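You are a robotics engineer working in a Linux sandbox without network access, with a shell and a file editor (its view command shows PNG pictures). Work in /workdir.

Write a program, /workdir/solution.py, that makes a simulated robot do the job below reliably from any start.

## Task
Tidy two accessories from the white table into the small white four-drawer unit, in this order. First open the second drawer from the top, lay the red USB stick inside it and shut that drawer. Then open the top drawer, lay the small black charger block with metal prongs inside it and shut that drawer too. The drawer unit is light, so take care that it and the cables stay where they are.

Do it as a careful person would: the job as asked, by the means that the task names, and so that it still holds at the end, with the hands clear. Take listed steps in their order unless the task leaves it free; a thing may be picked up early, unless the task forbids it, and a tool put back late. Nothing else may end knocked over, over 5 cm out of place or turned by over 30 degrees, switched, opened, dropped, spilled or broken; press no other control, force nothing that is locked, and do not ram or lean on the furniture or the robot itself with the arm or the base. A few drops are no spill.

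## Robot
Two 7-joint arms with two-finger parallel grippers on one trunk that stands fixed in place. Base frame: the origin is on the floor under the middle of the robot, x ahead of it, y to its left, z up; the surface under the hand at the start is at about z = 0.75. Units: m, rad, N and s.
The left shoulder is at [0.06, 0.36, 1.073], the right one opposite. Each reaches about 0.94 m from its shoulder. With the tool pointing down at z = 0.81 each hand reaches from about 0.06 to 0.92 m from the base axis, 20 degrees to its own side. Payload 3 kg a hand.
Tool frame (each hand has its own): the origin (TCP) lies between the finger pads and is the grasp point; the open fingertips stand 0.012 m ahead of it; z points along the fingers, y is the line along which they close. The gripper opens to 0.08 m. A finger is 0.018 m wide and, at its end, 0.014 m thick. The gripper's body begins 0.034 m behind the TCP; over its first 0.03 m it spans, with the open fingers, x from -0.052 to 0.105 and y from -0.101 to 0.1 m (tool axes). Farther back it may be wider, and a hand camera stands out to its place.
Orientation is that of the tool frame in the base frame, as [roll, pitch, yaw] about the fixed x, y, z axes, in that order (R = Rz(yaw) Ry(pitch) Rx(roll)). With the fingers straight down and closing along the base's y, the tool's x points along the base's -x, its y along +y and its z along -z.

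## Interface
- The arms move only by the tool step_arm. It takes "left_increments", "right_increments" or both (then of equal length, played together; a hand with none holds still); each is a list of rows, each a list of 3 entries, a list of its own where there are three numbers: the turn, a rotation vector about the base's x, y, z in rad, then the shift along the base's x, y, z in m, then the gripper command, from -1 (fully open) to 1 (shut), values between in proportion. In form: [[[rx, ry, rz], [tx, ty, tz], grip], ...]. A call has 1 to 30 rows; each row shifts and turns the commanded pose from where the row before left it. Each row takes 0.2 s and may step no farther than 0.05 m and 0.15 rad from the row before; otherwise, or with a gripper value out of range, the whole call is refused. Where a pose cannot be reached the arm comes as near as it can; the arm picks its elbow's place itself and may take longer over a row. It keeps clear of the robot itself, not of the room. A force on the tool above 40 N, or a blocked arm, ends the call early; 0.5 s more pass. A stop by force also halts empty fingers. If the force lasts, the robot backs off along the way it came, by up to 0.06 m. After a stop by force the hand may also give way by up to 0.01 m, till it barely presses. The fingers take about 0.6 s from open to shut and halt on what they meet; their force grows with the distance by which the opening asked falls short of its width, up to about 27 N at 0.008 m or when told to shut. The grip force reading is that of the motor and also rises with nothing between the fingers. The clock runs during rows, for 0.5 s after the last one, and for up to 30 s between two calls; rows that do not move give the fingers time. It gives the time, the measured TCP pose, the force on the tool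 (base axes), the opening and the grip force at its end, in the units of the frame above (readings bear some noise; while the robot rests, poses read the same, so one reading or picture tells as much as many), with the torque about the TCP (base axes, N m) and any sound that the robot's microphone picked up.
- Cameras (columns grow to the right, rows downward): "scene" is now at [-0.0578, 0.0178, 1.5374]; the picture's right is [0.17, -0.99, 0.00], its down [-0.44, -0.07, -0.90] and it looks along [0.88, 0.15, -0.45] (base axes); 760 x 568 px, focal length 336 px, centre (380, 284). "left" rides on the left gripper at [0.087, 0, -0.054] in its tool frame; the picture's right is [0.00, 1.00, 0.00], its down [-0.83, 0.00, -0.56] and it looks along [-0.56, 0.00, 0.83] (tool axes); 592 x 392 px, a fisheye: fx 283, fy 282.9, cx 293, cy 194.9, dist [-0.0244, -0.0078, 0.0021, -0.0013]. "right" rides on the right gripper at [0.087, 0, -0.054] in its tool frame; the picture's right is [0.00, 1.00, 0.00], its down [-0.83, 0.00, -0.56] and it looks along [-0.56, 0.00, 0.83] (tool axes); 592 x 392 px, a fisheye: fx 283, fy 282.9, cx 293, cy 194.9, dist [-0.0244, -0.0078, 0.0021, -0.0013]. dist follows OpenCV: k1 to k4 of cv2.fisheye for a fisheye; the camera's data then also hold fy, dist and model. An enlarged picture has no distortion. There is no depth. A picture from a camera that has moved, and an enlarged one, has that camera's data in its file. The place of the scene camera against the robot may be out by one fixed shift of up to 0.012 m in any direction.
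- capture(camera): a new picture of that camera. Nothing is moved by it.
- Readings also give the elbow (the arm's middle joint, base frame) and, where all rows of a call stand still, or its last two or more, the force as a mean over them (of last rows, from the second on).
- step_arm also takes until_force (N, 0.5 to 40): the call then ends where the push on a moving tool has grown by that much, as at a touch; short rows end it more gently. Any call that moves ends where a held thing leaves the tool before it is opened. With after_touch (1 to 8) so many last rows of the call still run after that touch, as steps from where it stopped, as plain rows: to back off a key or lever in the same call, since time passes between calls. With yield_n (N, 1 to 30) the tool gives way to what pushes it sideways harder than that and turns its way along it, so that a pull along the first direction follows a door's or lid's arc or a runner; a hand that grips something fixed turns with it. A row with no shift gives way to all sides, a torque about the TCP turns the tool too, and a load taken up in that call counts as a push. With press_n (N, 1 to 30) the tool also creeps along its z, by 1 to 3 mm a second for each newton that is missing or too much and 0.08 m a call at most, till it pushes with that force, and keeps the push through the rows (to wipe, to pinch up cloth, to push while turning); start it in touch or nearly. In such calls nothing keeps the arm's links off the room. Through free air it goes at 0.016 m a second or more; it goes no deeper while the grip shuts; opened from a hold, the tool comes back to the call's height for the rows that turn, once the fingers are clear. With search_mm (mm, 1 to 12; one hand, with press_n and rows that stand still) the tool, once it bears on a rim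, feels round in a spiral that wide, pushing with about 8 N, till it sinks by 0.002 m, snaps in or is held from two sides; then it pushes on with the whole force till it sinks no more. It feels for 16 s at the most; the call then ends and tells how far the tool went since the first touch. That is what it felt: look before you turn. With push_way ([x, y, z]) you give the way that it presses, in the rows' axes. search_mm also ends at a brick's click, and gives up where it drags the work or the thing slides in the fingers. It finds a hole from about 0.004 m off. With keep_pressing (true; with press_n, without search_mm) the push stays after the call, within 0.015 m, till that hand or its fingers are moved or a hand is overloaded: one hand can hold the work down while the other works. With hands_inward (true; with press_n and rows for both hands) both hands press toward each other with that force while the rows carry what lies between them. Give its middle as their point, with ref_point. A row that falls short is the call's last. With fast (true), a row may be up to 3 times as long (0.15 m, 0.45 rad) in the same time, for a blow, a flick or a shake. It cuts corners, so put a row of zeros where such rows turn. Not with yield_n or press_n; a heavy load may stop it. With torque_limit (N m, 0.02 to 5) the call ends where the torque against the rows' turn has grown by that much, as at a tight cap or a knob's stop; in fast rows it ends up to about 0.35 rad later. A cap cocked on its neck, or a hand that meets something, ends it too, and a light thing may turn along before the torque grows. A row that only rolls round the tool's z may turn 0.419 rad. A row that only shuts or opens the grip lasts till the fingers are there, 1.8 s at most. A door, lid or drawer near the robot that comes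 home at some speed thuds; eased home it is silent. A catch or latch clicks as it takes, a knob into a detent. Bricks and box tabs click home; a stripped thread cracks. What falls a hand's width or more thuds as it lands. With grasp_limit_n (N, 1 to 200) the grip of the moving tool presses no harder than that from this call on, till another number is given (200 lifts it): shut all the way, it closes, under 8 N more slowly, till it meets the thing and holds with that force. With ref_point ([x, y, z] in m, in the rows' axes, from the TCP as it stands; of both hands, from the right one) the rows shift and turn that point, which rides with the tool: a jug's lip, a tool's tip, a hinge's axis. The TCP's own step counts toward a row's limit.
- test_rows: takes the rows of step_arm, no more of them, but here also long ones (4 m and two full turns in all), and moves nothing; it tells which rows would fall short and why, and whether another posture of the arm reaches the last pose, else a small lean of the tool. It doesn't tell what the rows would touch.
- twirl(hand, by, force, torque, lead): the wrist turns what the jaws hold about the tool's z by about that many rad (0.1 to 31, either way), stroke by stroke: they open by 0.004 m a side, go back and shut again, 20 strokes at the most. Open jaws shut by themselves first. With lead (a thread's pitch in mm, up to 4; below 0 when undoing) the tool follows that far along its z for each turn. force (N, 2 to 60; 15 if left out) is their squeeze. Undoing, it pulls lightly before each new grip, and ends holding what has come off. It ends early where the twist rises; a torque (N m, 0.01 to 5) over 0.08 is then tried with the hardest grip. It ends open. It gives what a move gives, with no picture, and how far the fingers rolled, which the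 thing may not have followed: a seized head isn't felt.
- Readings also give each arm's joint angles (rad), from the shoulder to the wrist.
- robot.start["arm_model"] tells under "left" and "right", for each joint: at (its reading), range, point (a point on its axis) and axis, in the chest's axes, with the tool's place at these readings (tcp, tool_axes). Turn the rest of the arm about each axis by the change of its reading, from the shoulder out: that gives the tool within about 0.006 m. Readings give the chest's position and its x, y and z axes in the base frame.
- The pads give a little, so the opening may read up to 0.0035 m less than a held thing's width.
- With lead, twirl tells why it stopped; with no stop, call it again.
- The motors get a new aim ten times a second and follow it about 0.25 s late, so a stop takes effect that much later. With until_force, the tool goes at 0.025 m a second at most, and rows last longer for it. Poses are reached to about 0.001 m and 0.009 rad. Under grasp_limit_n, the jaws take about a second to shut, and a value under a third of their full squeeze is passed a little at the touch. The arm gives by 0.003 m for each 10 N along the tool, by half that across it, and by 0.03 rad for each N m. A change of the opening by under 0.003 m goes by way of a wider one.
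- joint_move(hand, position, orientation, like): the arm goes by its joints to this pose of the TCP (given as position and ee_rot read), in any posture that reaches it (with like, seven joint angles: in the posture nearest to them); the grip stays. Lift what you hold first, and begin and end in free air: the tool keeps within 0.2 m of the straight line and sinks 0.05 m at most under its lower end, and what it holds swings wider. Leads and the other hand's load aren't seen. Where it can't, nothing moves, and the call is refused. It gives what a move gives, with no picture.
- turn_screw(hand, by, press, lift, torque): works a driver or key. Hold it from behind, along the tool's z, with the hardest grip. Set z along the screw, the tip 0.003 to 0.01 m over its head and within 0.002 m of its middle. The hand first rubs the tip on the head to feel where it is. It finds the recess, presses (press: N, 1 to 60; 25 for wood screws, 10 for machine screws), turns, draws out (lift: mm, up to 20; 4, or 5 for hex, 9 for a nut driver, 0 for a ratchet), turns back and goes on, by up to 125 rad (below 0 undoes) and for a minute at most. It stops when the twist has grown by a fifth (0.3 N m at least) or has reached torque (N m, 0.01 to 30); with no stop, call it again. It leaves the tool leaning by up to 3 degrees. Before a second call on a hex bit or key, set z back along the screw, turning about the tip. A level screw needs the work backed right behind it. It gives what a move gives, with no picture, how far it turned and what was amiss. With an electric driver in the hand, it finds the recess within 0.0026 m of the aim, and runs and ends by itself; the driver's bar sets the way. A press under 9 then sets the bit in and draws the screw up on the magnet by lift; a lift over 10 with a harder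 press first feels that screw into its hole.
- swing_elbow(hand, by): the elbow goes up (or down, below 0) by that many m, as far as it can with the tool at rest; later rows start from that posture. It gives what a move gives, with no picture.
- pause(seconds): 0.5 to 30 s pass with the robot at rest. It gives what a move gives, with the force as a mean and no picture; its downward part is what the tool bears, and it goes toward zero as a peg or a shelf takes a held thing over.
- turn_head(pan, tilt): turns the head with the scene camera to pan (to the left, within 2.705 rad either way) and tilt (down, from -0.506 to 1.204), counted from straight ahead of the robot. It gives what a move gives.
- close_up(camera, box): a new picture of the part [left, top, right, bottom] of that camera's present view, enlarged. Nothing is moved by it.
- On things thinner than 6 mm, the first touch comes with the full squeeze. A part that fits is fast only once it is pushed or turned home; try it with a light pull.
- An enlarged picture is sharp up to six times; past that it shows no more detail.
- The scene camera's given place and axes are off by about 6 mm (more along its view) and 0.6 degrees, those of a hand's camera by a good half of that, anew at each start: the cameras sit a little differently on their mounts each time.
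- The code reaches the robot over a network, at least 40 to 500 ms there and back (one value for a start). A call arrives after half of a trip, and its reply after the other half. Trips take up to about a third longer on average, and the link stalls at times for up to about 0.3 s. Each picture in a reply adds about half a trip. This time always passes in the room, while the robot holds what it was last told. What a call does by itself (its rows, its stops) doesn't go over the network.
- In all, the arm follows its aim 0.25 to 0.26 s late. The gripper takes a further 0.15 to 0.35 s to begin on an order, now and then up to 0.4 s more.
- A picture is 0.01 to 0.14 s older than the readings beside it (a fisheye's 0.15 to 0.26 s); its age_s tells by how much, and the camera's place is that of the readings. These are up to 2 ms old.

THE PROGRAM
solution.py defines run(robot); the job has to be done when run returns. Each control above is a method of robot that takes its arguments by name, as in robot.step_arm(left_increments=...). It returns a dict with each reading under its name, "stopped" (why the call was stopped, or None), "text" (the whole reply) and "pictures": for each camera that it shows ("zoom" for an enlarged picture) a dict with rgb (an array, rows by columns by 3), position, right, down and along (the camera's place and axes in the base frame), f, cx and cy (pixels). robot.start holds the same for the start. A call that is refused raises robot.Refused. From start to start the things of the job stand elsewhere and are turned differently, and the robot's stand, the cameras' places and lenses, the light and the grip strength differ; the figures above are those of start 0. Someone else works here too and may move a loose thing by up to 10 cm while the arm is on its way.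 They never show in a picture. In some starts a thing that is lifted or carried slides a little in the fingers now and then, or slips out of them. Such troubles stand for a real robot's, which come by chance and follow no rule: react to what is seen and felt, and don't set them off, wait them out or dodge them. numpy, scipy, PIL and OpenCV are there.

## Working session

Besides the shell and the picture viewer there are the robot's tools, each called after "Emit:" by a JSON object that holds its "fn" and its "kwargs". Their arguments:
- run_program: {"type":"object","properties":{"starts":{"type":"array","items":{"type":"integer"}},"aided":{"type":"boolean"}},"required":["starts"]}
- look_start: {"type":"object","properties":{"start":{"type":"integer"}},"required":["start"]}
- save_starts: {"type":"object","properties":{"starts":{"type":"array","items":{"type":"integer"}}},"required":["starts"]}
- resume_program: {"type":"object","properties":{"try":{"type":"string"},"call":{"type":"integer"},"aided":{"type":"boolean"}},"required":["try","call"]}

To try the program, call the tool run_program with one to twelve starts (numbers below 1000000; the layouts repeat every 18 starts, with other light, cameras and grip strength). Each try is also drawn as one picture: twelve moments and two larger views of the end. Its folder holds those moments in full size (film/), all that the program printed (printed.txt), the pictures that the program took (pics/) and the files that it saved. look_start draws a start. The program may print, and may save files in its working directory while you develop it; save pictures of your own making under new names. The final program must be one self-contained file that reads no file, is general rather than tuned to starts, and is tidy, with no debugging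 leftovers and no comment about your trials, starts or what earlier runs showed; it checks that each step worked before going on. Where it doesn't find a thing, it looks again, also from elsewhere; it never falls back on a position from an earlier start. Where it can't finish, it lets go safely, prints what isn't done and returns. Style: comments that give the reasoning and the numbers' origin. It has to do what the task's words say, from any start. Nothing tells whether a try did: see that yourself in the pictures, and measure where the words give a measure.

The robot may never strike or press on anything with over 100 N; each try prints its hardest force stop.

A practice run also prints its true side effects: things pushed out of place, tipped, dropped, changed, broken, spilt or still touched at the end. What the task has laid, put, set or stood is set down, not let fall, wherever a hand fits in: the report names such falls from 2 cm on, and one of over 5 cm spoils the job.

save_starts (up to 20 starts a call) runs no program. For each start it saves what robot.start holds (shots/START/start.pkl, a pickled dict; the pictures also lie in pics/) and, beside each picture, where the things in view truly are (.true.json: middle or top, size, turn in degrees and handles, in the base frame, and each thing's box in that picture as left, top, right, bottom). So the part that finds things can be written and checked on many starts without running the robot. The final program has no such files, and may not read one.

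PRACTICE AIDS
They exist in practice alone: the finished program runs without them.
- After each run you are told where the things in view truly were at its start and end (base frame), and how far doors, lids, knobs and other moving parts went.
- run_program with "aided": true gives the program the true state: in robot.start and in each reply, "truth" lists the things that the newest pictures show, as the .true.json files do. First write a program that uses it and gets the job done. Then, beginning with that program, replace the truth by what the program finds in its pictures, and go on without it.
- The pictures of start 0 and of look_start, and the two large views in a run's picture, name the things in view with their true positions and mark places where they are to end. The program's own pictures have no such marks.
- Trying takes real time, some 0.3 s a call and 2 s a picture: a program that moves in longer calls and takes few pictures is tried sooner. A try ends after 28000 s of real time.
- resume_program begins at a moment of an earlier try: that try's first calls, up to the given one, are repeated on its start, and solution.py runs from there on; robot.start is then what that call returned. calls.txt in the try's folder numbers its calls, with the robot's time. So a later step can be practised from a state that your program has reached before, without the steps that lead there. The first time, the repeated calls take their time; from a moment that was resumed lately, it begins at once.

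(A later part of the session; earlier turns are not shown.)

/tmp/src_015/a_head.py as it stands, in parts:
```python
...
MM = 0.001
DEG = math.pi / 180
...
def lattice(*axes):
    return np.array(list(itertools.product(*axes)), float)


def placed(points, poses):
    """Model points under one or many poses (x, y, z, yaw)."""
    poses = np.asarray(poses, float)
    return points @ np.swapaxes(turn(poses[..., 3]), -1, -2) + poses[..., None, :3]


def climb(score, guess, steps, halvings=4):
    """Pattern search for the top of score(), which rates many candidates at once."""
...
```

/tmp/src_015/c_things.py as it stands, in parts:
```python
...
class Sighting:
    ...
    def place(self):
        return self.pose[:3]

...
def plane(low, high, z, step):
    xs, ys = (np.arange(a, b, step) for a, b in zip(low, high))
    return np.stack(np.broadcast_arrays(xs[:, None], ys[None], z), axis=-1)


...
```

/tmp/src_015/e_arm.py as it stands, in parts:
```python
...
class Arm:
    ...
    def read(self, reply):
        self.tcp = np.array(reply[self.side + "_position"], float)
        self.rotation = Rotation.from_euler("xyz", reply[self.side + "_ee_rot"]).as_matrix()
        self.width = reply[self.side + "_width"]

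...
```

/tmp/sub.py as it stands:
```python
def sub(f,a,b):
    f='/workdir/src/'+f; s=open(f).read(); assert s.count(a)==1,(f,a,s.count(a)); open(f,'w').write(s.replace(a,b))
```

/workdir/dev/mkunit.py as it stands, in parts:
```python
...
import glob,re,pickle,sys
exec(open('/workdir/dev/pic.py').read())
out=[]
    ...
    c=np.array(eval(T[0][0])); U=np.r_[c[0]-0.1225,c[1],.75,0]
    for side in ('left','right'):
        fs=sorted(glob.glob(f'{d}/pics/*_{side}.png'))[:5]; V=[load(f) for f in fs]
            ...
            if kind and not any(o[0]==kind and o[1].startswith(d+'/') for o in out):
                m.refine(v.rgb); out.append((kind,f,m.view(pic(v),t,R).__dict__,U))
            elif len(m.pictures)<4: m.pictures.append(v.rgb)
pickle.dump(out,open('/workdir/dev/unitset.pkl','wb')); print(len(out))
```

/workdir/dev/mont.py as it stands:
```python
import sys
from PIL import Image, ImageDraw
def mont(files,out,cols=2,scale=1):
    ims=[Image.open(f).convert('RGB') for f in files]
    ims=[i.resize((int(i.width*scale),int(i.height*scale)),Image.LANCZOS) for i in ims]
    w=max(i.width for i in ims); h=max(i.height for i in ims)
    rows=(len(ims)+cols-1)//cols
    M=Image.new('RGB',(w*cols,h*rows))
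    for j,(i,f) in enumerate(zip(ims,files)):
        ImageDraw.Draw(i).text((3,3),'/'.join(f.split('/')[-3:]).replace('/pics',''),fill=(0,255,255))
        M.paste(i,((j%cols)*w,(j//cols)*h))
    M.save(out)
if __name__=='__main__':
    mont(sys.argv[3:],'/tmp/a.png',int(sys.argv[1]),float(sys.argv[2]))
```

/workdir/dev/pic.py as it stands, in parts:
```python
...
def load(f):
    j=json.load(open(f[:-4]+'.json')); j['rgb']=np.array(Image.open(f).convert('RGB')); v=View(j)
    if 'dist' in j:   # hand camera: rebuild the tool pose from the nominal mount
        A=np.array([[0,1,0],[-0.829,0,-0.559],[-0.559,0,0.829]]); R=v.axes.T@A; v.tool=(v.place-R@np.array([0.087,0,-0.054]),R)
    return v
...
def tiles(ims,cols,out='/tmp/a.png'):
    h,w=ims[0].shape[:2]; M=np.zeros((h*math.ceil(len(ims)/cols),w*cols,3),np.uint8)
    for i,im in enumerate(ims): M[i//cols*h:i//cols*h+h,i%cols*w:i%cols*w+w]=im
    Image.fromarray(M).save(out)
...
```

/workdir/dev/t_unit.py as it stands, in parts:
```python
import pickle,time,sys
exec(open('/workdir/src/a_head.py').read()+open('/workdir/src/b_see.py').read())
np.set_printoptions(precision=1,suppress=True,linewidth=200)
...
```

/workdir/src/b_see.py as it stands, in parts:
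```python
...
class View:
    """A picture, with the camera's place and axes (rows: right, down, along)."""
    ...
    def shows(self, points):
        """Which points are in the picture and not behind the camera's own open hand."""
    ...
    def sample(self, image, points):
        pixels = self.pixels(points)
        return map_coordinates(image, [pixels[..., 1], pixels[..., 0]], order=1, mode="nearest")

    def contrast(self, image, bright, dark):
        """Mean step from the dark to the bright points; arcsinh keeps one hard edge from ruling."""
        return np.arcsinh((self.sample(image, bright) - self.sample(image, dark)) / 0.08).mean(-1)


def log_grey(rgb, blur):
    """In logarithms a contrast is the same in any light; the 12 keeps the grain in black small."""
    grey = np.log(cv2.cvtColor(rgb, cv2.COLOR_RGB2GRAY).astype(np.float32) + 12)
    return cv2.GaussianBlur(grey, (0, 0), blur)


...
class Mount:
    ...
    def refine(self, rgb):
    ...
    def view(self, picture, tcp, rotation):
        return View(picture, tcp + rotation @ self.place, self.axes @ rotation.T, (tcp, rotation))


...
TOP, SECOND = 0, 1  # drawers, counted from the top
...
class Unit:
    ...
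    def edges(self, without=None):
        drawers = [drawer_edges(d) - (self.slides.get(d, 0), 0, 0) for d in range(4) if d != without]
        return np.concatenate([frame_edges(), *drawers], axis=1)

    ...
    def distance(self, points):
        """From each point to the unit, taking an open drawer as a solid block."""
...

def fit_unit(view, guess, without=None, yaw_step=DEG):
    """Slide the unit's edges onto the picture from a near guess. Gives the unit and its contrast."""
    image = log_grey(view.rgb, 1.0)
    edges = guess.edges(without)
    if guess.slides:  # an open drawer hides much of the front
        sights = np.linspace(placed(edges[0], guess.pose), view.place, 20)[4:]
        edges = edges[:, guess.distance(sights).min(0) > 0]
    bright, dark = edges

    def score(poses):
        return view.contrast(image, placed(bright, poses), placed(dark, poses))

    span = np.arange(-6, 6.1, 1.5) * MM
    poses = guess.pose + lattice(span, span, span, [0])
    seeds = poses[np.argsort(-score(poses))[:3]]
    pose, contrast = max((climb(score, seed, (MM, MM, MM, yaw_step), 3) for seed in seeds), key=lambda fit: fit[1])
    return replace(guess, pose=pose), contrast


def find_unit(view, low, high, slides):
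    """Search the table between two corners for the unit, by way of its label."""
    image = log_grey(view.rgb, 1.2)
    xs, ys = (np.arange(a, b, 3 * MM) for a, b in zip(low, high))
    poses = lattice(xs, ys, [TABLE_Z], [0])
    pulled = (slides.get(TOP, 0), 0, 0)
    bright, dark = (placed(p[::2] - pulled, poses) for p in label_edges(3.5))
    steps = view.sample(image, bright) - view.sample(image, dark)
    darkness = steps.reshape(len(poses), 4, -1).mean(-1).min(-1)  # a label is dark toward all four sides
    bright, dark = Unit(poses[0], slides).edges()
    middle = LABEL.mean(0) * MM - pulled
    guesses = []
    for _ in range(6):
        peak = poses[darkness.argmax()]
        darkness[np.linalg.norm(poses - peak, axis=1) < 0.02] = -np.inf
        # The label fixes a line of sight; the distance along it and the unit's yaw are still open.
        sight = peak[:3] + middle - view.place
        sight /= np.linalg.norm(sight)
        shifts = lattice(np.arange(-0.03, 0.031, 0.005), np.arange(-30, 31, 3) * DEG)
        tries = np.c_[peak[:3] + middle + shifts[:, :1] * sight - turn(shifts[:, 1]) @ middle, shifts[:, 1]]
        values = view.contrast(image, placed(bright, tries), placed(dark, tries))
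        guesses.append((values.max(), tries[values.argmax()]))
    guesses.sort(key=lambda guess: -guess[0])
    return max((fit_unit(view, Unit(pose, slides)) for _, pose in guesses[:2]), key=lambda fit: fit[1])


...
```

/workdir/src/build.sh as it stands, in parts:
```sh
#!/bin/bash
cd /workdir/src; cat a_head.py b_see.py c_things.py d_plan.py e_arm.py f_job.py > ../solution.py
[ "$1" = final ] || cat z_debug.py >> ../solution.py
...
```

```bash
cd /workdir; cat > dev/t_unit3.py <<'E'
import pickle,time,sys
from multiprocessing import Pool
exec(open('/workdir/dev/pic.py').read())
cv2.setNumThreads(1)
D=pickle.load(open('/workdir/dev/unitset.pkl','rb'))
def fit(view,guess,without,blur,step,n,ystep,nseed,thin):
    sharp,soft=log_grey(view.rgb,1.0),log_grey(view.rgb,blur)
    bright,dark=guess.edges(without)
    sc=lambda im,k:(lambda poses:view.contrast(im,placed(bright[::k],poses),placed(dark[::k],poses)))
    span=np.arange(-n,n+1)*step*MM
    poses=guess.pose+lattice(span,span,span,np.arange(-2,3)*ystep*DEG)
    seeds=poses[np.argsort(-sc(soft,thin)(poses))[:nseed]]
    seeds=[climb(sc(soft,thin),s,(MM*1.5,MM*1.5,MM*1.5,1.5*DEG),1) for s in seeds]
    seeds.sort(key=lambda f:-f[1])
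    return max((climb(sc(sharp,1),s,(MM,MM,MM,DEG),3) for s,_ in seeds[:2]),key=lambda f:f[1])
C=[(1.0,2,4,4,6,2),(2,3,3,4,4,2),(3,3,3,4,4,2),(4,3,3,4,4,2),(3,4,2,5,4,2)]
def one(i):
    a,f,w,U=D[i]; v=View.__new__(View); v.__dict__=w; rng=np.random.default_rng(i); wo=SECOND if a=='front' else None
    ref,c0=fit_unit(v,Unit(U+(MM,0,0,0)),without=wo); out=[]
    G=[U+rng.normal(0,1,4)*(6*MM,4*MM,4*MM,5*DEG) for k in range(2)]
    for c in C:
        t=time.time(); out.append((sum(fit(v,Unit(g),wo,*c)[1]<c0-0.08 for g in G),(time.time()-t)/2))
    return a,out
R=Pool().map(one,[i for i in range(len(D)) if i%3!=2])
for kind in ('above','front'):
    S=np.array([r[1] for r in R if r[0]==kind])
    for j,c in enumerate(C): print(kind,c,int(S[:,j,0].sum()),'/',2*len(S),round(S[:,j,1].mean(),2))
E
time OMP_NUM_THREADS=1 OPENBLAS_NUM_THREADS=1 python3 dev/t_unit3.py
```

```text
above (1.0, 2, 4, 4, 6, 2) 0 / 64 0.73
above (2, 3, 3, 4, 4, 2) 0 / 64 0.53
above (3, 3, 3, 4, 4, 2) 0 / 64 0.55
above (4, 3, 3, 4, 4, 2) 20 / 64 0.62
above (3, 4, 2, 5, 4, 2) 1 / 64 0.48
front (1.0, 2, 4, 4, 6, 2) 1 / 40 0.62
front (2, 3, 3, 4, 4, 2) 0 / 40 0.41
front (3, 3, 3, 4, 4, 2) 0 / 40 0.43
front (4, 3, 3, 4, 4, 2) 6 / 40 0.47
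front (3, 4, 2, 5, 4, 2) 0 / 40 0.32
real	2m40.269s
user	4m42.827s
sys	0m13.358s
```

```bash
cd /workdir; awk '/> locate \(charger/{f=1} f' runs/017_start12/debug.txt | cut -c1-190 | head -90
```

```text
> locate (charger)
   find_things (S[837.1 227.5] 90deg w36 c0.73)
   see = S[800.8 228.7] 90deg w36 c0.69
   locate = (left,S[800.8 228.7] 90deg w36 c0.69)
> open_drawer (0)
   fit_unit (U[877.8  93.8 750. ] 0.1 {},1.255)
   fit_slide = (0.001,2.157)
   [160] l [864.7  94.3 943.6] w9.2 F[-0.4, -0.6, 1.1] ['grasp_limit_n'] t430.1  
      TRUE usb [0.937, 0.077, 0.869] -159.0 0
      TRUE top 0.1377
   [161] l [724.8  93.9 943.4] w9.1 F[-0.6, 0.7, 0.5] [] t434.2  
   [162] l [724.9  93.9 943.4] w28.7 F[0.3, -0.1, 0.8] ['grasp_limit_n'] t436.8  
   fit_unit (U[876.7  94.  749.9] 0.1 {0: np.float64(140.4)},0.919)
   fit_slide = (0.138,2.165)
> locate (charger)
   see = S[799.7 229.3] 91deg w36 c0.76
   locate = (left,S[799.7 229.3] 91deg w36 c0.76)
> pick (left,S[799.7 229.3] 91deg w36 c0.76,P[800 229 768][-89  85   0],0.056)
      TRUE plug [0.861, 0.194, 0.762] -90.0 0
   see = None
   pick = False
> locate (charger)
   find_things (S[816.1 358.7] 60deg w36 c0.32,S[860.6 203.4] 90deg w36 c0.23)
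   see = None
   see = S[860.3 202.6] 89deg w36 c0.38
   see = S[860.4 203.8] 91deg w36 c0.27
   locate = (left,S[860.4 203.8] 91deg w36 c0.27)
> slide (left,S[860.4 203.8] 91deg w36 c0.27,P[858 251 791][  9  60 184],P[832 282 791][  9  60 184])
      TRUE top 0.0633
   see = None
> locate (charger)
   see = S[859.8 203.9] 91deg w36 c0.27
   locate = (left,S[859.8 203.9] 91deg w36 c0.27)
> slide (left,S[859.8 203.9] 91deg w36 c0.27,P[857 251 791][  9  60 184],P[831 282 791][  9  60 184])
   see = None
      TRUE top 0.0542
   [194] l [857.3 254.1 790.9] w80.0 F[-0.2, 0.0, 0.4] ['until_force'] t528.7  stopped in row 9 (left hand): the force on the tool changed by as much as was asked; the commanded pose now lie
   [195] l [857.3 254.5 790.5] w80.0 F[1.9, 0.3, 2.8] ['press_n'] t529.9  
      TRUE plug [0.836, 0.225, 0.762] -90.0 0
   [196] l [831.9 284.5 790.7] w80.0 F[0.0, -0.9, 4.9] ['press_n'] t532.2  
> locate (charger)
   see = S[834.8 233.9] 90deg w36 c0.75
   locate = (left,S[834.8 233.9] 90deg w36 c0.75)
> pick (left,S[834.8 233.9] 90deg w36 c0.75,P[835 234 768][-90  85   0],0.056)
   see = S[835.5 233.5] 90deg w36 c0.59
   [207] l [836.4 233.9 767. ] w55.6 F[0.7, 0.2, -0.2] ['until_force'] t568.0  
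   [208] l [836.4 233.9 767. ] w35.8 F[0.3, 0.7, 0.2] ['grasp_limit_n'] t571.4  
      TRUE plug [0.836, 0.226, 0.793] -90.0 0
   [209] l [835.8 234.5 797.8] w35.8 F[-0.7, 0.4, -1.2] [] t573.4  
   pick = True
> lay (left,S[834.8 233.9] 90deg w36 c0.75,0)
   lay = P[817  89 936][-20  85   0]
   DROP at 0.81
      TRUE plug [0.836, 0.226, 0.988] -89.0 0
   [210] l [836.3 235.1 993.4] w35.8 F[-0.1, -0.3, -0.4] [] t577.1  
      TRUE plug [0.829, 0.11, 0.997] -33.0 0
   [211] l [ 821.2  114.6 1001.9] w35.8 F[0.1, -0.3, -1.0] [] t579.9  
      TRUE top 0.0519
      TRUE plug [0.823, 0.122, 0.762] -17.0 180
   [212] l [ 821.2  114.6 1002.2] w43.5 F[-0.6, 0.5, 0.1] [] t582.9  heard: thud
   lay = False
> lies_in (left,charger,0)
   share_in_drawer = 0.431
   lies_in = True
> shut_drawer (0)
   fit_unit (U[875.7  94.3 750.2] 0.1 {0: np.float64(139.3)},0.905)
   fit_slide = (0.051,1.996)
      TRUE top 0.0491
      TRUE top 0.0127
      TRUE top 0.0081
      TRUE top -0.0
   [226] l [859.5  95.3 943.7] w0.3 F[0.4, -0.4, 0.3] [] t619.3  heard: thud
   fit_unit (U[877.2  94.1 750.2] 0.1 {},1.246)
   fit_slide = (0.001,2.262)
> shut_drawer (1)
   fit_unit (U[877.   94.  750.1] 0.4 {},1.398)
   fit_slide = (-0.001,1.426)
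calls 234 low 0.843 real 778
```

```bash
cd /workdir; for s in 0 1 2 3 5 9 14 21; do echo -n "$s: "; grep -E "^> (slide|open_drawer|shut_drawer|pick|lay)|TRUE (second|top|mini)" runs/017_start$s/debug.txt | sed -E 's/^> ([a-z]+).*/\1/; s/ +TRUE //' | tr '\n' ' ' | cut -c1-700; echo; done; echo; sed -n '/DROP/,/> locate (charger/p' runs/017_start12/debug.txt | cut -c1-170 | head -64
```

```text
0: second 0.0 top 0.0 mini [1.001, -0.056, 0.864] -90.0 0 slide open second 0.1393 pick lay mini [0.999, -0.057, 0.864] -90.0 0 slide pick lay shut second 0.136 second 0.0112 second 0.0076 second -0.0 open top 0.1386 pick lay top 0.1368 shut top 0.1339 top 0.0115 top 0.0079 top -0.0 shut 

1: second 0.0 top 0.0 mini [1.001, -0.006, 0.864] -90.0 0 slide open second 0.1385 mini [0.999, -0.006, 0.864] -90.0 0 pick lay slide pick lay shut second 0.1328 second 0.011 second 0.0065 second -0.0 open mini [1.001, -0.006, 0.865] -90.0 0 top 0.139 mini [0.999, -0.007, 0.865] -90.0 0 pick lay top 0.1374 shut top 0.1348 top 0.0122 top 0.0073 top -0.0 shut 

2: second 0.0 top 0.0 mini [0.951, 0.043, 0.864] -90.0 0 slide open second 0.1381 mini [0.949, 0.043, 0.864] -90.0 0 pick lay pick lay shut second 0.1349 second 0.0114 second 0.007 second -0.0 open top 0.1388 pick lay shut top 0.1352 top 0.012 top 0.0104 top 0.0011 shut 

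3: second 0.0 top 0.0 mini [1.001, -0.006, 0.864] -90.0 0 open second 0.1411 pick lay shut second 0.1375 second 0.0125 second 0.0071 second -0.0 open top 0.139 mini [0.999, -0.006, 0.865] -90.0 0 pick lay slide top 0.1375 slide top 0.1325 pick lay shut top 0.0116 top 0.0069 top -0.0 shut 

5: second 0.0 top 0.0 mini [0.951, 0.043, 0.864] -90.0 0 open second 0.1394 pick lay pick lay shut second 0.1341 second 0.0119 second 0.0066 second -0.0 open top 0.1387 mini [0.949, 0.044, 0.865] -90.0 0 pick lay shut top 0.1352 top 0.0121 top 0.0085 top 0.0006 shut 

9: second 0.0 top 0.0 mini [1.001, -0.007, 0.864] -90.0 0 slide open second 0.139 mini [0.999, -0.007, 0.864] -90.0 0 pick lay slide pick lay shut second 0.1358 second 0.0107 second 0.0074 second -0.0 mini [1.001, -0.007, 0.864] -90.0 0 open top 0.1369 mini [0.999, -0.007, 0.864] -90.0 0 pick lay shut top 0.1329 top 0.0122 top 0.0071 top -0.0 shut 

14: second 0.0 top 0.0 mini [0.951, 0.144, 0.864] -90.0 0 slide open second 0.1399 pick lay shut second 0.1348 second 0.013 second 0.0066 second -0.0 slide open second 0.1404 pick lay shut second 0.137 second 0.0098 second 0.0071 second -0.0 open top 0.1397 pick lay shut top 0.1365 top 0.0133 top 0.0058 top -0.0 slide open top 0.1394 pick lay shut top 0.1343 top 0.0115 top 0.0081 top -0.0 shut 

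21: second 0.0 top 0.0 mini [1.001, -0.006, 0.864] -90.0 0 open second 0.1375 mini [0.999, -0.007, 0.864] -90.0 0 pick lay slide second 0.1332 pick lay shut second 0.1308 second 0.0098 second 0.007 second -0.0 open top 0.14 pick lay 


   DROP at 0.76
      TRUE usb [0.89, -0.248, 0.875] -131.0 1
   [44] r [ 897.9 -238.6  886.1] w17.4 F[0.4, 0.0, 0.5] [] t106.1  
      TRUE usb [0.821, -0.001, 0.927] -166.0 1
   [45] r [832.6   1.9 938.8] w17.4 F[-0.6, -0.4, 0.1] [] t109.4  
      TRUE usb [0.822, 0.0, 0.754] -168.0 0
   [46] r [832.5   2.6 938.9] w25.5 F[0.2, 0.1, -0.1] [] t111.8  heard: thud
   lay = False
> lies_in (right,stick,1)
   share_in_drawer = 0.000
   share_in_drawer = 0.000
   share_in_drawer = 0.000
   lies_in = False
> locate (stick)
   see = S[831.4   1.3] 11deg w18 c0.43
   locate = (left,S[831.4   1.3] 11deg w18 c0.43)
> shut_drawer (1)
   fit_unit (U[877.5  93.2 750. ] -0.1 {1: np.float64(136.7)},1.287)
   fit_slide = (0.137,1.089)
      TRUE second 0.1322
      TRUE second 0.0128
      TRUE second 0.0077
      TRUE second 0.0001
   fit_unit (U[878.2  93.  750. ] -0.0 {},1.381)
   fit_slide = (0.000,1.444)
> locate (stick)
   see = S[831.7   1.9] 12deg w18 c0.70
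   locate = (left,S[831.7   1.9] 12deg w18 c0.70)
> slide (left,S[831.7   1.9] 12deg w18 c0.70,P[811  44 776][ 30  55 184],P[715 -11 776][ 30  55 184])
   see = S[828.4   2. ] 12deg w18 c0.58
   [82] l [809.1  43.5 776.4] w79.5 F[-1.1, 0.2, 0.2] ['until_force'] t220.9  stopped in row 10 (left hand): the force on the tool changed by as much as was asked; the co
   [83] l [809.3  43.2 776.1] w79.2 F[-0.1, 0.9, 2.2] ['press_n'] t222.0  
      TRUE usb [0.726, -0.056, 0.754] -168.0 0
   [84] l [712.4 -12.2 776. ] w79.2 F[0.9, 0.2, 3.6] ['press_n'] t227.4  
> locate (stick)
   see = S[735.8 -53.7] 11deg w18 c0.68
   locate = (right,S[735.8 -53.7] 11deg w18 c0.68)
> open_drawer (1)
   fit_unit (U[878.4  93.2 750.4] -0.1 {},1.374)
   fit_slide = (-0.001,1.440)
   [100] l [866.1  91.2 891.1] w9.6 F[-0.5, -0.1, 3.0] ['grasp_limit_n'] t273.8  
      TRUE second 0.1393
   [101] l [725.9  91.3 891.3] w9.6 F[0.5, 0.8, 0.0] [] t278.0  
   [102] l [725.8  91.2 891.2] w28.4 F[0.9, -0.8, -0.5] ['grasp_limit_n'] t280.3  
   fit_unit (U[877.   93.6 749.7] -0.1 {1: np.float64(139.2)},1.304)
   fit_slide = (0.140,1.262)
> locate (stick)
      TRUE mini [0.999, 0.094, 0.864] -90.0 0
   see = S[736.3 -53.7] 11deg w18 c0.71
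   locate = (right,S[736.3 -53.7] 11deg w18 c0.71)
> pick (right,S[736.3 -53.7] 11deg w18 c0.71,P[736 -54 763][21 85  0],0.043)
   see = S[735.7 -53.8] 11deg w18 c0.69
   [115] r [735.9 -52.2 763.2] w42.5 F[0.5, 0.9, 0.5] ['until_force'] t311.2  stopped in row 20 (right hand): the force on the tool changed by as much as was asked; the c
      TRUE usb [0.728, -0.055, 0.755] -159.0 0
   [117] r [735.2 -52.2 764.5] w17.8 F[0.7, 0.2, 0.1] ['grasp_limit_n'] t316.0  
      TRUE usb [0.728, -0.056, 0.784] -159.0 0
   [118] r [734.9 -53.5 793.9] w17.5 F[-0.1, 0.3, -1.4] [] t317.9  
   pick = True
> lay (right,S[736.3 -53.7] 11deg w18 c0.71,1)
   lay = P[804  79 890][21 70  0]
      TRUE usb [0.727, -0.057, 0.918] -159.0 0
   [119] r [734.4 -54.6 928.4] w17.5 F[-0.1, 0.2, -0.1] [] t322.1  
      TRUE usb [0.801, 0.079, 0.948] -159.0 15
   [120] r [805.1  80.8 960.2] w17.5 F[0.5, -0.5, -0.4] [] t324.6  
```

```bash
cd /workdir; awk '/DROP/{c++} c>=2' runs/017_start21/debug.txt | cut -c1-330 | head -40; sed -n 150,196p runs/017_start21/calls.txt | cut -c1-120 | head -8
```

```text
   DROP at 0.26
      TRUE plug [0.801, 0.119, 0.986] -90.0 0
   [136] l [800.5 128.9 991.2] w35.7 F[-0.2, 1.2, -0.6] [] t353.2  
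      TRUE plug [0.806, 0.087, 0.992] -70.0 2
   [137] l [802.9  96.4 996.6] w35.7 F[-0.1, -1.3, -1.0] [] t354.8  
      TRUE plug [0.598, 0.179, 0.035] 82.0 161
   [138] l [802.9  96.  997.1] w43.8 F[0.3, -0.4, 0.2] [] t357.2  heard: thud, thud, thud, thud
      TRUE plug [0.647, 0.177, 0.018] 96.0 90
   lay = False
> lies_in (left,charger,0)
   share_in_drawer = 0.003
   share_in_drawer = 0.090
   share_in_drawer = 0.003
   lies_in = False
> locate (charger)
   see = None
   see = None
   see = None
   find_things (S[771.  300.7] 111deg w24 c0.39)
   see = None
   see = None
   see = None
   find_things ()
   find_things ()
   find_things ()
   see = None
   see = None
   see = None
   see = None
   see = None
   see = None
   see = None
   see = None
   [190] l [ 847.1  142.2 1028.3] w79.8 F[0.5, 0.0, 0.1] [] t465.5  left hand out of reach, approached as far as the arm can: row 6 (row 6: joint 1 at its end (1 is at the shoulder); short by 0.02 m and 0.07 rad)
   [191] l [ 726.3  192.1 1056.7] w79.8 F[0.3, -0.1, -0.1] [] t467.5  the left forearm leant on something, up to 53 N|hardest press of base, trunk or arm so far: 42 N|stopped in row 6 (left hand): the arm was blocked; the commanded pose is now the measured one
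> locate (charger)
   [192] l [ 723.1  177.5 1044.6] w79.8 F[-0.2, -0.8, 0.1] [] t469.6  the left forearm leant on something, up to 29 N|hardest press of base, trunk or arm so far: 42 N|stopped in row 3 (left hand): the arm was blocked; the commanded pose is now the measured one
   [193] l [ 706.1  182.4 1047.4] w79.8 F[-1.3, 0.3, -0.3] [] t470.9  the left forearm leant on something, up to 22 N|hardest press of base, trunk or arm so far: 42 N|stopped in row 4 (left hand): the arm was blocked; the commanded pose is now the measured one
> locate (charger)
   [194] l [ 712.   178.6 1028.9] w79.8 F[0.3, -0.4, 0.3] [] t472.3  the left forearm leant on something, up to 24 N|hardest press of base, trunk or arm so far: 42 N|stopped in row 3 (left hand): the arm was blocked; the commanded pose is now the measured one
150 384.5 s step_arm
151 384.7 s capture
152 388.7 s step_arm
153 390.3 s step_arm
154 391.6 s turn_head
155 391.8 s capture
156 392.2 s close_up
157 398.0 s step_arm
```

```bash
cd /workdir; ls runs/017_start21/film runs/017_start12/film | tr '\n' ' '; python3 dev/mont.py 3 0.55 runs/017_start21/film/10_* runs/017_start21/film/11_* runs/017_start12/film/04_* runs/017_start12/film/08_* runs/017_start12/film/09_* runs/017_start12/film/10_*
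```

```text
runs/017_start12/film: 00_0s.png 01_22s.png 02_53s.png 03_79s.png 04_104s.png 05_135s.png 06_202s.png 07_254s.png 08_318s.png 09_397s.png 10_529s.png 11_634s.png  runs/017_start21/film: 00_0s.png 01_22s.png 02_46s.png 03_70s.png 04_99s.png 05_136s.png 06_177s.png 07_229s.png 08_284s.png 09_355s.png 10_417s.png 11_475s.png 
```

View /tmp/a.png

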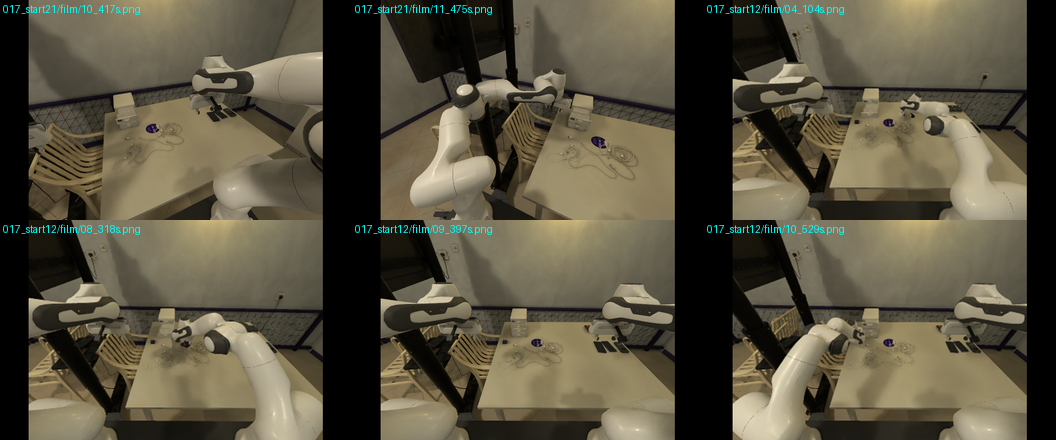

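```bash
cd /workdir; ls runs/017_start21/pics | grep -E "scene.png|left.png" | tr '\n' ' '; python3 - <<'E'
from PIL import Image
import glob
fs=sorted(glob.glob('/workdir/runs/017_start21/pics/*_scene.png'))
a=Image.open(fs[-1]).convert('RGB'); b=Image.open('/workdir/runs/017_start21/film/11_475s.png').convert('RGB')
import numpy as np
g=lambda i:Image.fromarray((255*(np.array(i)/255)**0.6).astype('uint8'))
M=Image.new('RGB',(a.width+b.width,max(a.height,b.height))); M.paste(g(a),(0,0)); M.paste(g(b),(a.width,0)); M.save('/tmp/a.png'); print(fs[-1],M.size)
E
```

```text
000_left.png 000_scene.png 005_scene.png 014_scene.png 133_scene.png 136_left.png 159_left.png 161_left.png 174_left.png 176_left.png 178_left.png 181_left.png 183_left.png 185_left.png 189_scene.png 192_left.png 194_left.png 196_left.png 202_scene.png 205_scene.png 223_left.png 225_left.png /workdir/runs/017_start21/pics/205_scene.png (1400, 568)
```

View /tmp/a.png

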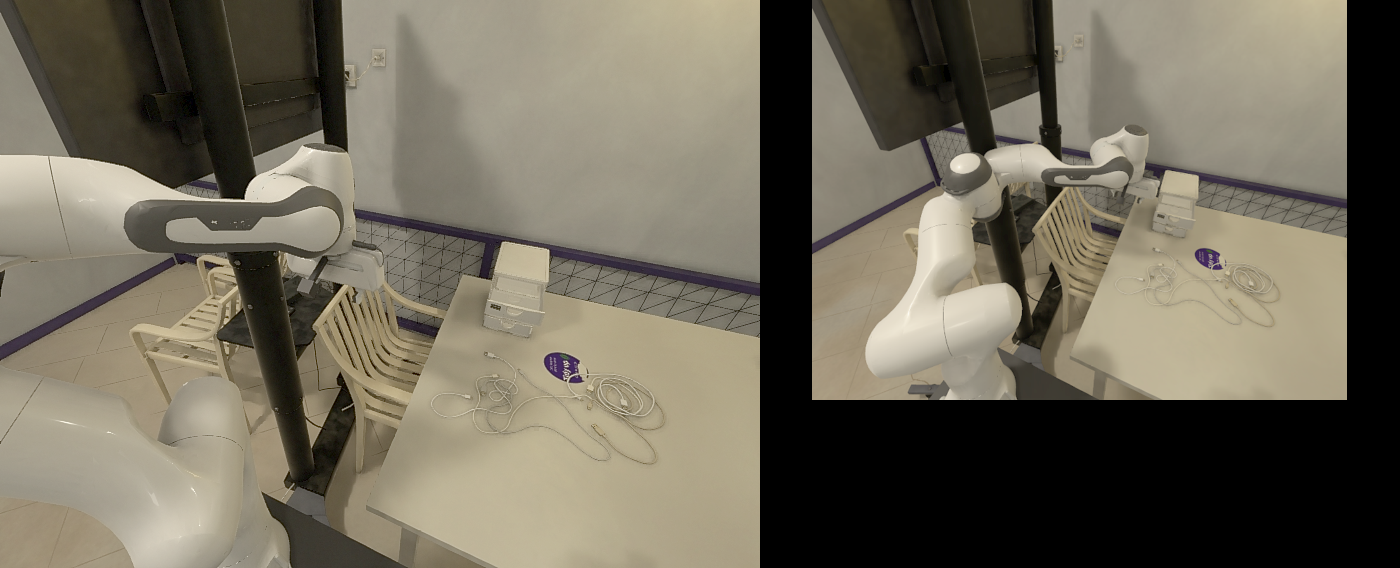

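```bash
cd /workdir; python3 - <<'E'
exec(open('/workdir/dev/pic.py').read())
v=load('/workdir/runs/017_start21/pics/205_scene.png')
def ray(u,z):
    d=np.r_[(np.array(u)-v.centre)/v.focal,1]@v.axes; return v.place+d*(z-v.place[2])/d[2]
print('pole foot',ray((300,474),0.06),'edges',ray((288,474),0.06),ray((313,470),0.06))
print('table corners',ray((463,276),.75),ray((367,510),.75))
print('chair back top',ray((316,322),.80),ray((350,287),.80))
E
python3 - <<'E'
import pickle
s=pickle.load(open('/workdir/shots/0/start.pkl','rb'))
for h in ('left','right'):
    m=s['arm_model'][h]; print(h); 
    for k in m: print(' ',k,m[k])
E
cat dev/ik.py | head -60
```

```text
pole foot [0.468 0.629 0.06 ] edges [0.449 0.675 0.06 ] [0.504 0.588 0.06 ]
table corners [1.155 0.183 0.75 ] [0.208 0.185 0.75 ]
chair back top [0.62  0.555 0.8  ] [0.838 0.543 0.8  ]
left
  at [0.28135, -0.22131, 0.11327, 2.28603, 0.02827, 1.07582, 0.37839]
  range [[-2.86234, 2.86234], [-1.72788, 1.72788], [-2.86234, 2.86234], [0.10472, 3.03687], [-2.86234, 2.86234], [-0.57596, 3.12414], [-3.64774, 2.07694]]
  point [[0.06, 0.36, 0.0], [0.06, 0.36, 0.0], [-0.0066, 0.3793, 0.3083], [0.0676, 0.3481, 0.3263], [0.4171, 0.2066, 0.2164], [0.4171, 0.2066, 0.2164], [0.4989, 0.1741, 0.1094]]
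  axis [[0.0, 0.0, -1.0], [0.2777, 0.9607, 0.0], [0.2109, -0.0609, -0.9756], [0.3817, 0.9239, 0.0248], [-0.8177, 0.3251, 0.4752], [0.3694, 0.9293, 0.0], [0.0001, 0.0, 1.0]]
  slides [False, False, False, False, False, False, False]
  tcp [0.4989, 0.1741, 0.0094]
  tool_axes [[-1.0, 0.0, 0.0001], [0.0, 1.0, 0.0], [-0.0001, 0.0, -1.0]]
right
  at [0.17959, -0.40945, 0.12357, 2.34921, 0.05271, 1.19974, 0.27384]
  range [[-2.86234, 2.86234], [-1.72788, 1.72788], [-2.86234, 2.86234], [0.10472, 3.03687], [-2.86234, 2.86234], [-0.57596, 3.12414], [-3.64774, 2.07694]]
  point [[0.06, -0.36, 0.0], [0.06, -0.36, 0.0], [-0.0638, -0.3825, 0.2899], [0.0083, -0.3591, 0.3225], [0.3804, -0.25, 0.26], [0.3804, -0.25, 0.26], [0.4651, -0.2262, 0.153]]
  axis [[0.0, 0.0, 1.0], [-0.1786, 0.9839, 0.0], [-0.3918, -0.0711, 0.9173], [-0.2885, 0.9562, -0.049], [0.8972, 0.252, -0.3627], [-0.2704, 0.9627, 0.0], [-0.0002, 0.0, -1.0]]
  slides [False, False, False, False, False, False, False]
  tcp [0.4651, -0.2262, 0.053]
  tool_axes [[-1.0, -0.0001, 0.0002], [-0.0001, 1.0, 0.0], [-0.0002, 0.0, -1.0]]
import sys; sys.path.insert(0,'/workdir/dev')
from lib import *
S=pickle.load(open('/workdir/shots/0/start.pkl','rb'))
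M=S['arm_model']
def ik(m,p,R,q0,fix7=None,it=200):
    q=np.array(q0,float); lo,hi=np.array(m['range']).T
    if fix7 is not None: q[6]=fix7
    for i in range(it):
        t,Rt,P,A=fk(m,q)
        e=np.r_[p-t,0.3*Rot.from_matrix(R@Rt.T).as_rotvec()]
        if np.linalg.norm(e)<2e-4: return q
        J=np.vstack([np.cross(A,t-P).T,0.3*A.T])
        if fix7 is not None: J[:,6]=0
        dq=J.T@np.linalg.solve(J@J.T+1e-4*np.eye(6),e)
        dq*=min(1,0.3/np.abs(dq).max())
        q=np.clip(q+dq,lo+0.02,hi-0.02)
    return None
def desc(m,q):
    t,R,P,A=fk(m,q)
    W=P[5]; a6=A[5]
    low=W[2]-0.13*abs(a6[2])-0.055*np.sqrt(1-a6[2]**2)
    return f"q {np.round(q,2)} elbow {np.round(P[3],2)} wrist {np.round(W,3)} a6 {np.round(a6,2)} low {low:.3f}"
if __name__=='__main__':
    print(desc(M['right'],[1.435,1.73,-1.227,1.749,0.876,-0.485,-3.269]))
    print(desc(M['right'],[1.342, 1.738, -1.234, 1.613, 0.956, -0.466, -3.529]))
    print(desc(M['right'],[1.431, 1.71, -1.21, 1.744, 0.899, -0.492, -2.327]))
    rng=np.random.default_rng(0)
    for p in ([0.872,-0.056,0.892],[0.73,-0.056,0.892]):
      for sy in (1,-1):
        R=toolR([np.cos(0.1),0,-np.sin(0.1)],[0,0,sy]); print(p,'x axis',R[:,0])
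        for q7 in np.arange(-3.6,2.05,0.3):
            seen=[]
            for k in range(8):
                q=ik(M['right'],np.array(p),R,[rng.uniform(-.5,.5),0.8,rng.uniform(-1,1),1.4,rng.uniform(-2.5,2.5),rng.uniform(-.3,1),0],q7,60)
                if q is not None and q[1]>0 and not any(np.abs(q-s).max()<0.1 for s in seen):
                    seen.append(q); print('  ',desc(M['right'],q))
```

```bash
cd /workdir; python3 - <<'E'
exec(open('/workdir/dev/pic.py').read())
import glob
ims=[]
for f in sorted(glob.glob('/workdir/runs/017_start12/pics/*.png')):
    if 'scene' in f: continue
    v=load(f); g=plane((0.48,-0.08),(0.92,0.32),0.753,0.0022)[::-1,::-1]
    sh=v.shows(np.array([[0.74,0.125,0.753]]))[0]
    if not sh or (v.tool is not None and v.tool[1][2,2]>-0.5): continue
    im=np.stack([v.sample(v.rgb[...,c].astype(float),g) for c in range(3)],-1); im[~v.shows(g)]=0
    im=(255*(im/255)**0.7).astype(np.uint8).copy(); cv2.putText(im,f.split('/')[-1][:-4],(2,12),0,0.4,(0,255,255)); ims.append(im)
print(len(ims)); tiles(ims,7)
E
```

```text
22
```

View /tmp/a.png

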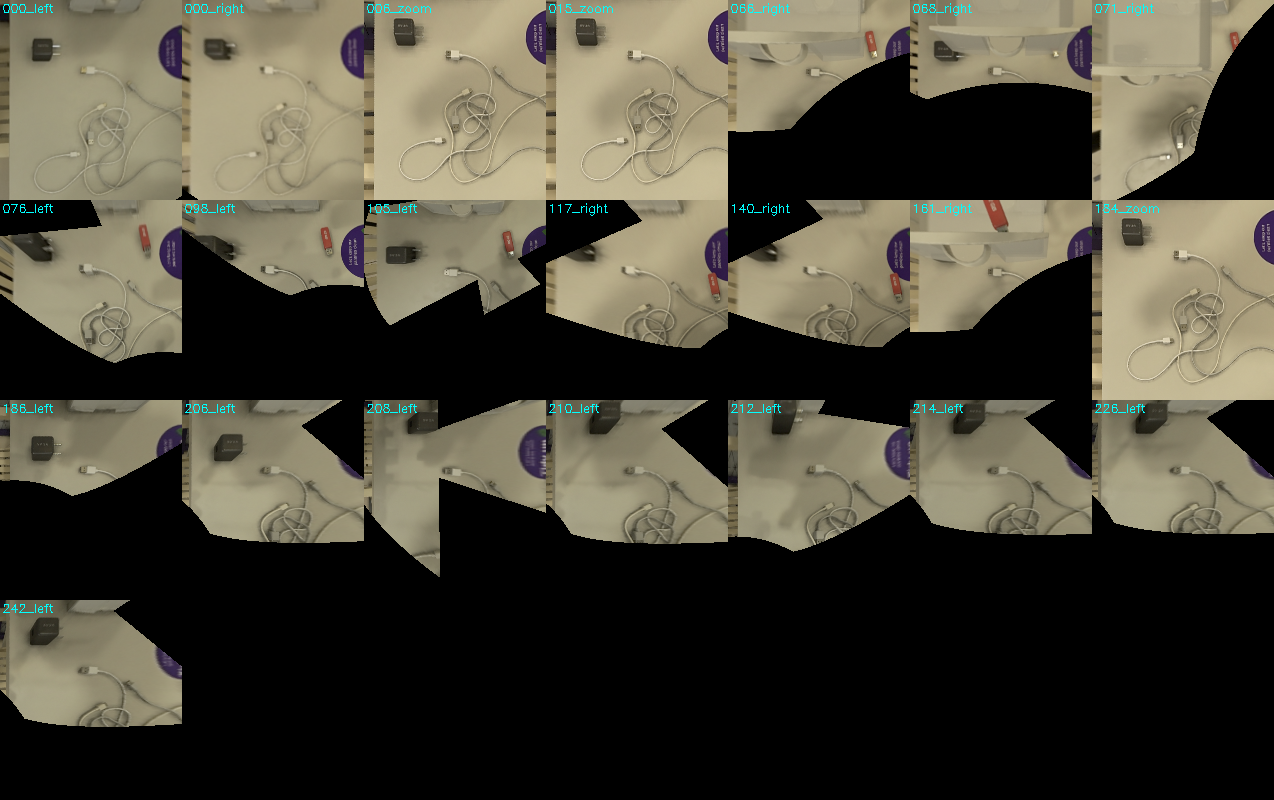

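```bash
cd /workdir; python3 - <<'E'
exec(open('/tmp/sub.py').read())
s=open('src/b_see.py').read()
a=s.index('def fit_unit('); b=s.index('def find_unit(')
s=s[:a]+'''def fit_unit(view, guess, without=None, yaw_step=DEG):
    """Slide the unit's edges onto the picture from a near guess. Gives the unit and its contrast."""
    edges = guess.edges(without)
    if guess.slides:  # an open drawer hides much of the front
        sights = np.linspace(placed(edges[0], guess.pose), view.place, 20)[4:]
        edges = edges[:, guess.distance(sights).min(0) > 0]

    def scorer(blur, pairs):
        image = log_grey(view.rgb, blur)
        return lambda poses: view.contrast(image, *(placed(points, poses) for points in pairs))

    # The edges are so fine that only a blurred picture leads to them from afar.
    rough, sharp = scorer(2.0, edges[:, ::2]), scorer(1.0, edges)
    span, steps = np.arange(-9, 9.1, 3) * MM, np.array([MM, MM, MM, yaw_step])
    poses = guess.pose + lattice(span, span, span, np.unique(np.arange(-8, 9, 4) * yaw_step))
    seeds = [climb(rough, seed, 1.5 * steps, 1) for seed in poses[np.argsort(-rough(poses))[:4]]]
    seeds.sort(key=lambda fit: -fit[1])
    pose, contrast = max((climb(sharp, seed, steps, 3) for seed, _ in seeds[:2]), key=lambda fit: fit[1])
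    return replace(guess, pose=pose), contrast


'''+s[b:]
open('src/b_see.py','w').write(s)
sub('b_see.py','''    image = log_grey(view.rgb, 1.2)
    xs, ys''','''    image = log_grey(view.rgb, 2.0)
    xs, ys''')
E
python3 - <<'E'
s=open('/workdir/dev/mkunit.py').read()
s=s.replace("[:5]; V","; V").replace("else None\n","else 'open%d'%(t[2]<0.92) if abs(pitch)<2 and abs(t[0]-U[0]+0.19)<0.012 else None\n")
s=s.replace("m.refine(v.rgb); out","(len(m.pictures)<4 or not hasattr(m,'done')) and m.refine(v.rgb); m.done=1; out")
s=s.replace("    for side in","    z=sorted(glob.glob(f'{d}/pics/*_zoom.png'))[0]; out.append(('head',z,load(z).__dict__,U))\n    for side in")
open('/workdir/dev/mkunit.py','w').write(s)
E
python3 dev/mkunit.py
cat > dev/t_unit2.py <<'E'
import pickle,time,sys
from multiprocessing import Pool
exec(open('/workdir/dev/pic.py').read())
cv2.setNumThreads(1)
D=pickle.load(open('/workdir/dev/unitset.pkl','rb'))
def one(i):
    a,f,w,U=D[i]; v=View.__new__(View); v.__dict__=w; rng=np.random.default_rng(i); r=[]
    t=time.time(); n=1 if a=='head' else 2
    for k in range(n):
        if a=='head': u,c=find_unit(v,(0.55,-0.45),(1.05,0.45),{})
        elif a=='above':
            near=U[:2]+rng.normal(0,0.01,2); u,c=find_unit(v,near-.12,near+.12,{})
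        elif a=='front':
            u,c=fit_unit(v,Unit(U+rng.normal(0,1,4)*(4*MM,3*MM,3*MM,3*DEG)),without=SECOND)
        else:
            d=int(a[-1]); u,c=fit_unit(v,Unit(U+rng.normal(0,1,4)*(3*MM,2*MM,MM,0.3*DEG),{d:0.139}),without=d,yaw_step=0)
        r.append((c,u.pose))
    c,p=min(r,key=lambda r:r[0])
    return a,f[14:-4].replace('/pics',''),(p-U)/(MM,MM,MM,DEG),c,(time.time()-t)/n
R=Pool().map(one,range(len(D)))
np.set_printoptions(precision=1)
for kind in ('head','above','front','open0','open1'):
    S=[r for r in R if r[0]==kind]; E=np.array([r[2] for r in S])
    print(kind,len(S),'err mean',E.mean(0),'sd',E.std(0),'max',np.abs(E-E.mean(0)).max(0),'contrast',np.round(np.sort([r[3] for r in S])[:4],2).tolist(),round(np.median([r[3] for r in S]),2),'time',round(np.mean([r[4] for r in S]),2))
    for r in S:
        if (np.abs(r[2]-E.mean(0))>((40,25,25,6) if kind=='head' else (4,3,3,1.5))).any(): print('   ',r[1],r[2],round(r[3],2))
E
time OMP_NUM_THREADS=1 OPENBLAS_NUM_THREADS=1 python3 dev/t_unit2.py
```

```text
222
head 46 err mean [ 5.   0.7  3.  -0.2] sd [10.3  6.3  7.2  0.6] max [23.5 18.  13.9  1.5] contrast [0.94, 0.94, 0.96, 0.96] 1.1 time 2.77
above 46 err mean [ 1.1  0.6 -0.3 -0.3] sd [1.2 0.9 1.  0.3] max [2.5 1.8 3.5 0.7] contrast [0.59, 0.6, 0.61, 0.63] 0.79 time 2.12
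    017_start1/009_left [ 3.4  0.  -3.6 -0.6] 0.6
    017_start5/009_left [ 1.1  1.  -3.8 -0.9] 0.81
front 44 err mean [ 1.2  0.5 -0.1 -0.2] sd [0.5 1.2 0.7 0.2] max [1.1 2.5 1.6 0.5] contrast [1.23, 1.23, 1.24, 1.25] 1.33 time 0.68
open0 43 err mean [-1.   0.3 -0.3 -0. ] sd [1.1 1.6 0.9 0.4] max [2.5 3.5 2.2 0.8] contrast [0.63, 0.64, 0.66, 0.67] 0.8 time 0.14
    012_start14/133_left [-0.5 -2.8 -0.6 -0.9] 0.78
    012_start9/146_right [-0.6  3.6  1.  -0.1] 0.85
    016_start55/132_right [-3.   3.9  0.4  0.1] 0.83
    017_start14/228_left [ 1.4 -2.8 -0.5  0. ] 0.8
    017_start9/170_right [-0.9  3.6  1.3 -0.1] 0.88
open1 43 err mean [-0.3  0.3 -0.3 -0. ] sd [0.8 1.3 0.9 0.3] max [2.1 3.1 1.9 0.8] contrast [1.01, 1.04, 1.04, 1.06] 1.19 time 0.17
    016_start62/060_right [-1.8  3.3  0.1 -0.8] 1.41
real	3m27.096s
user	5m44.994s
sys	0m10.628s
```

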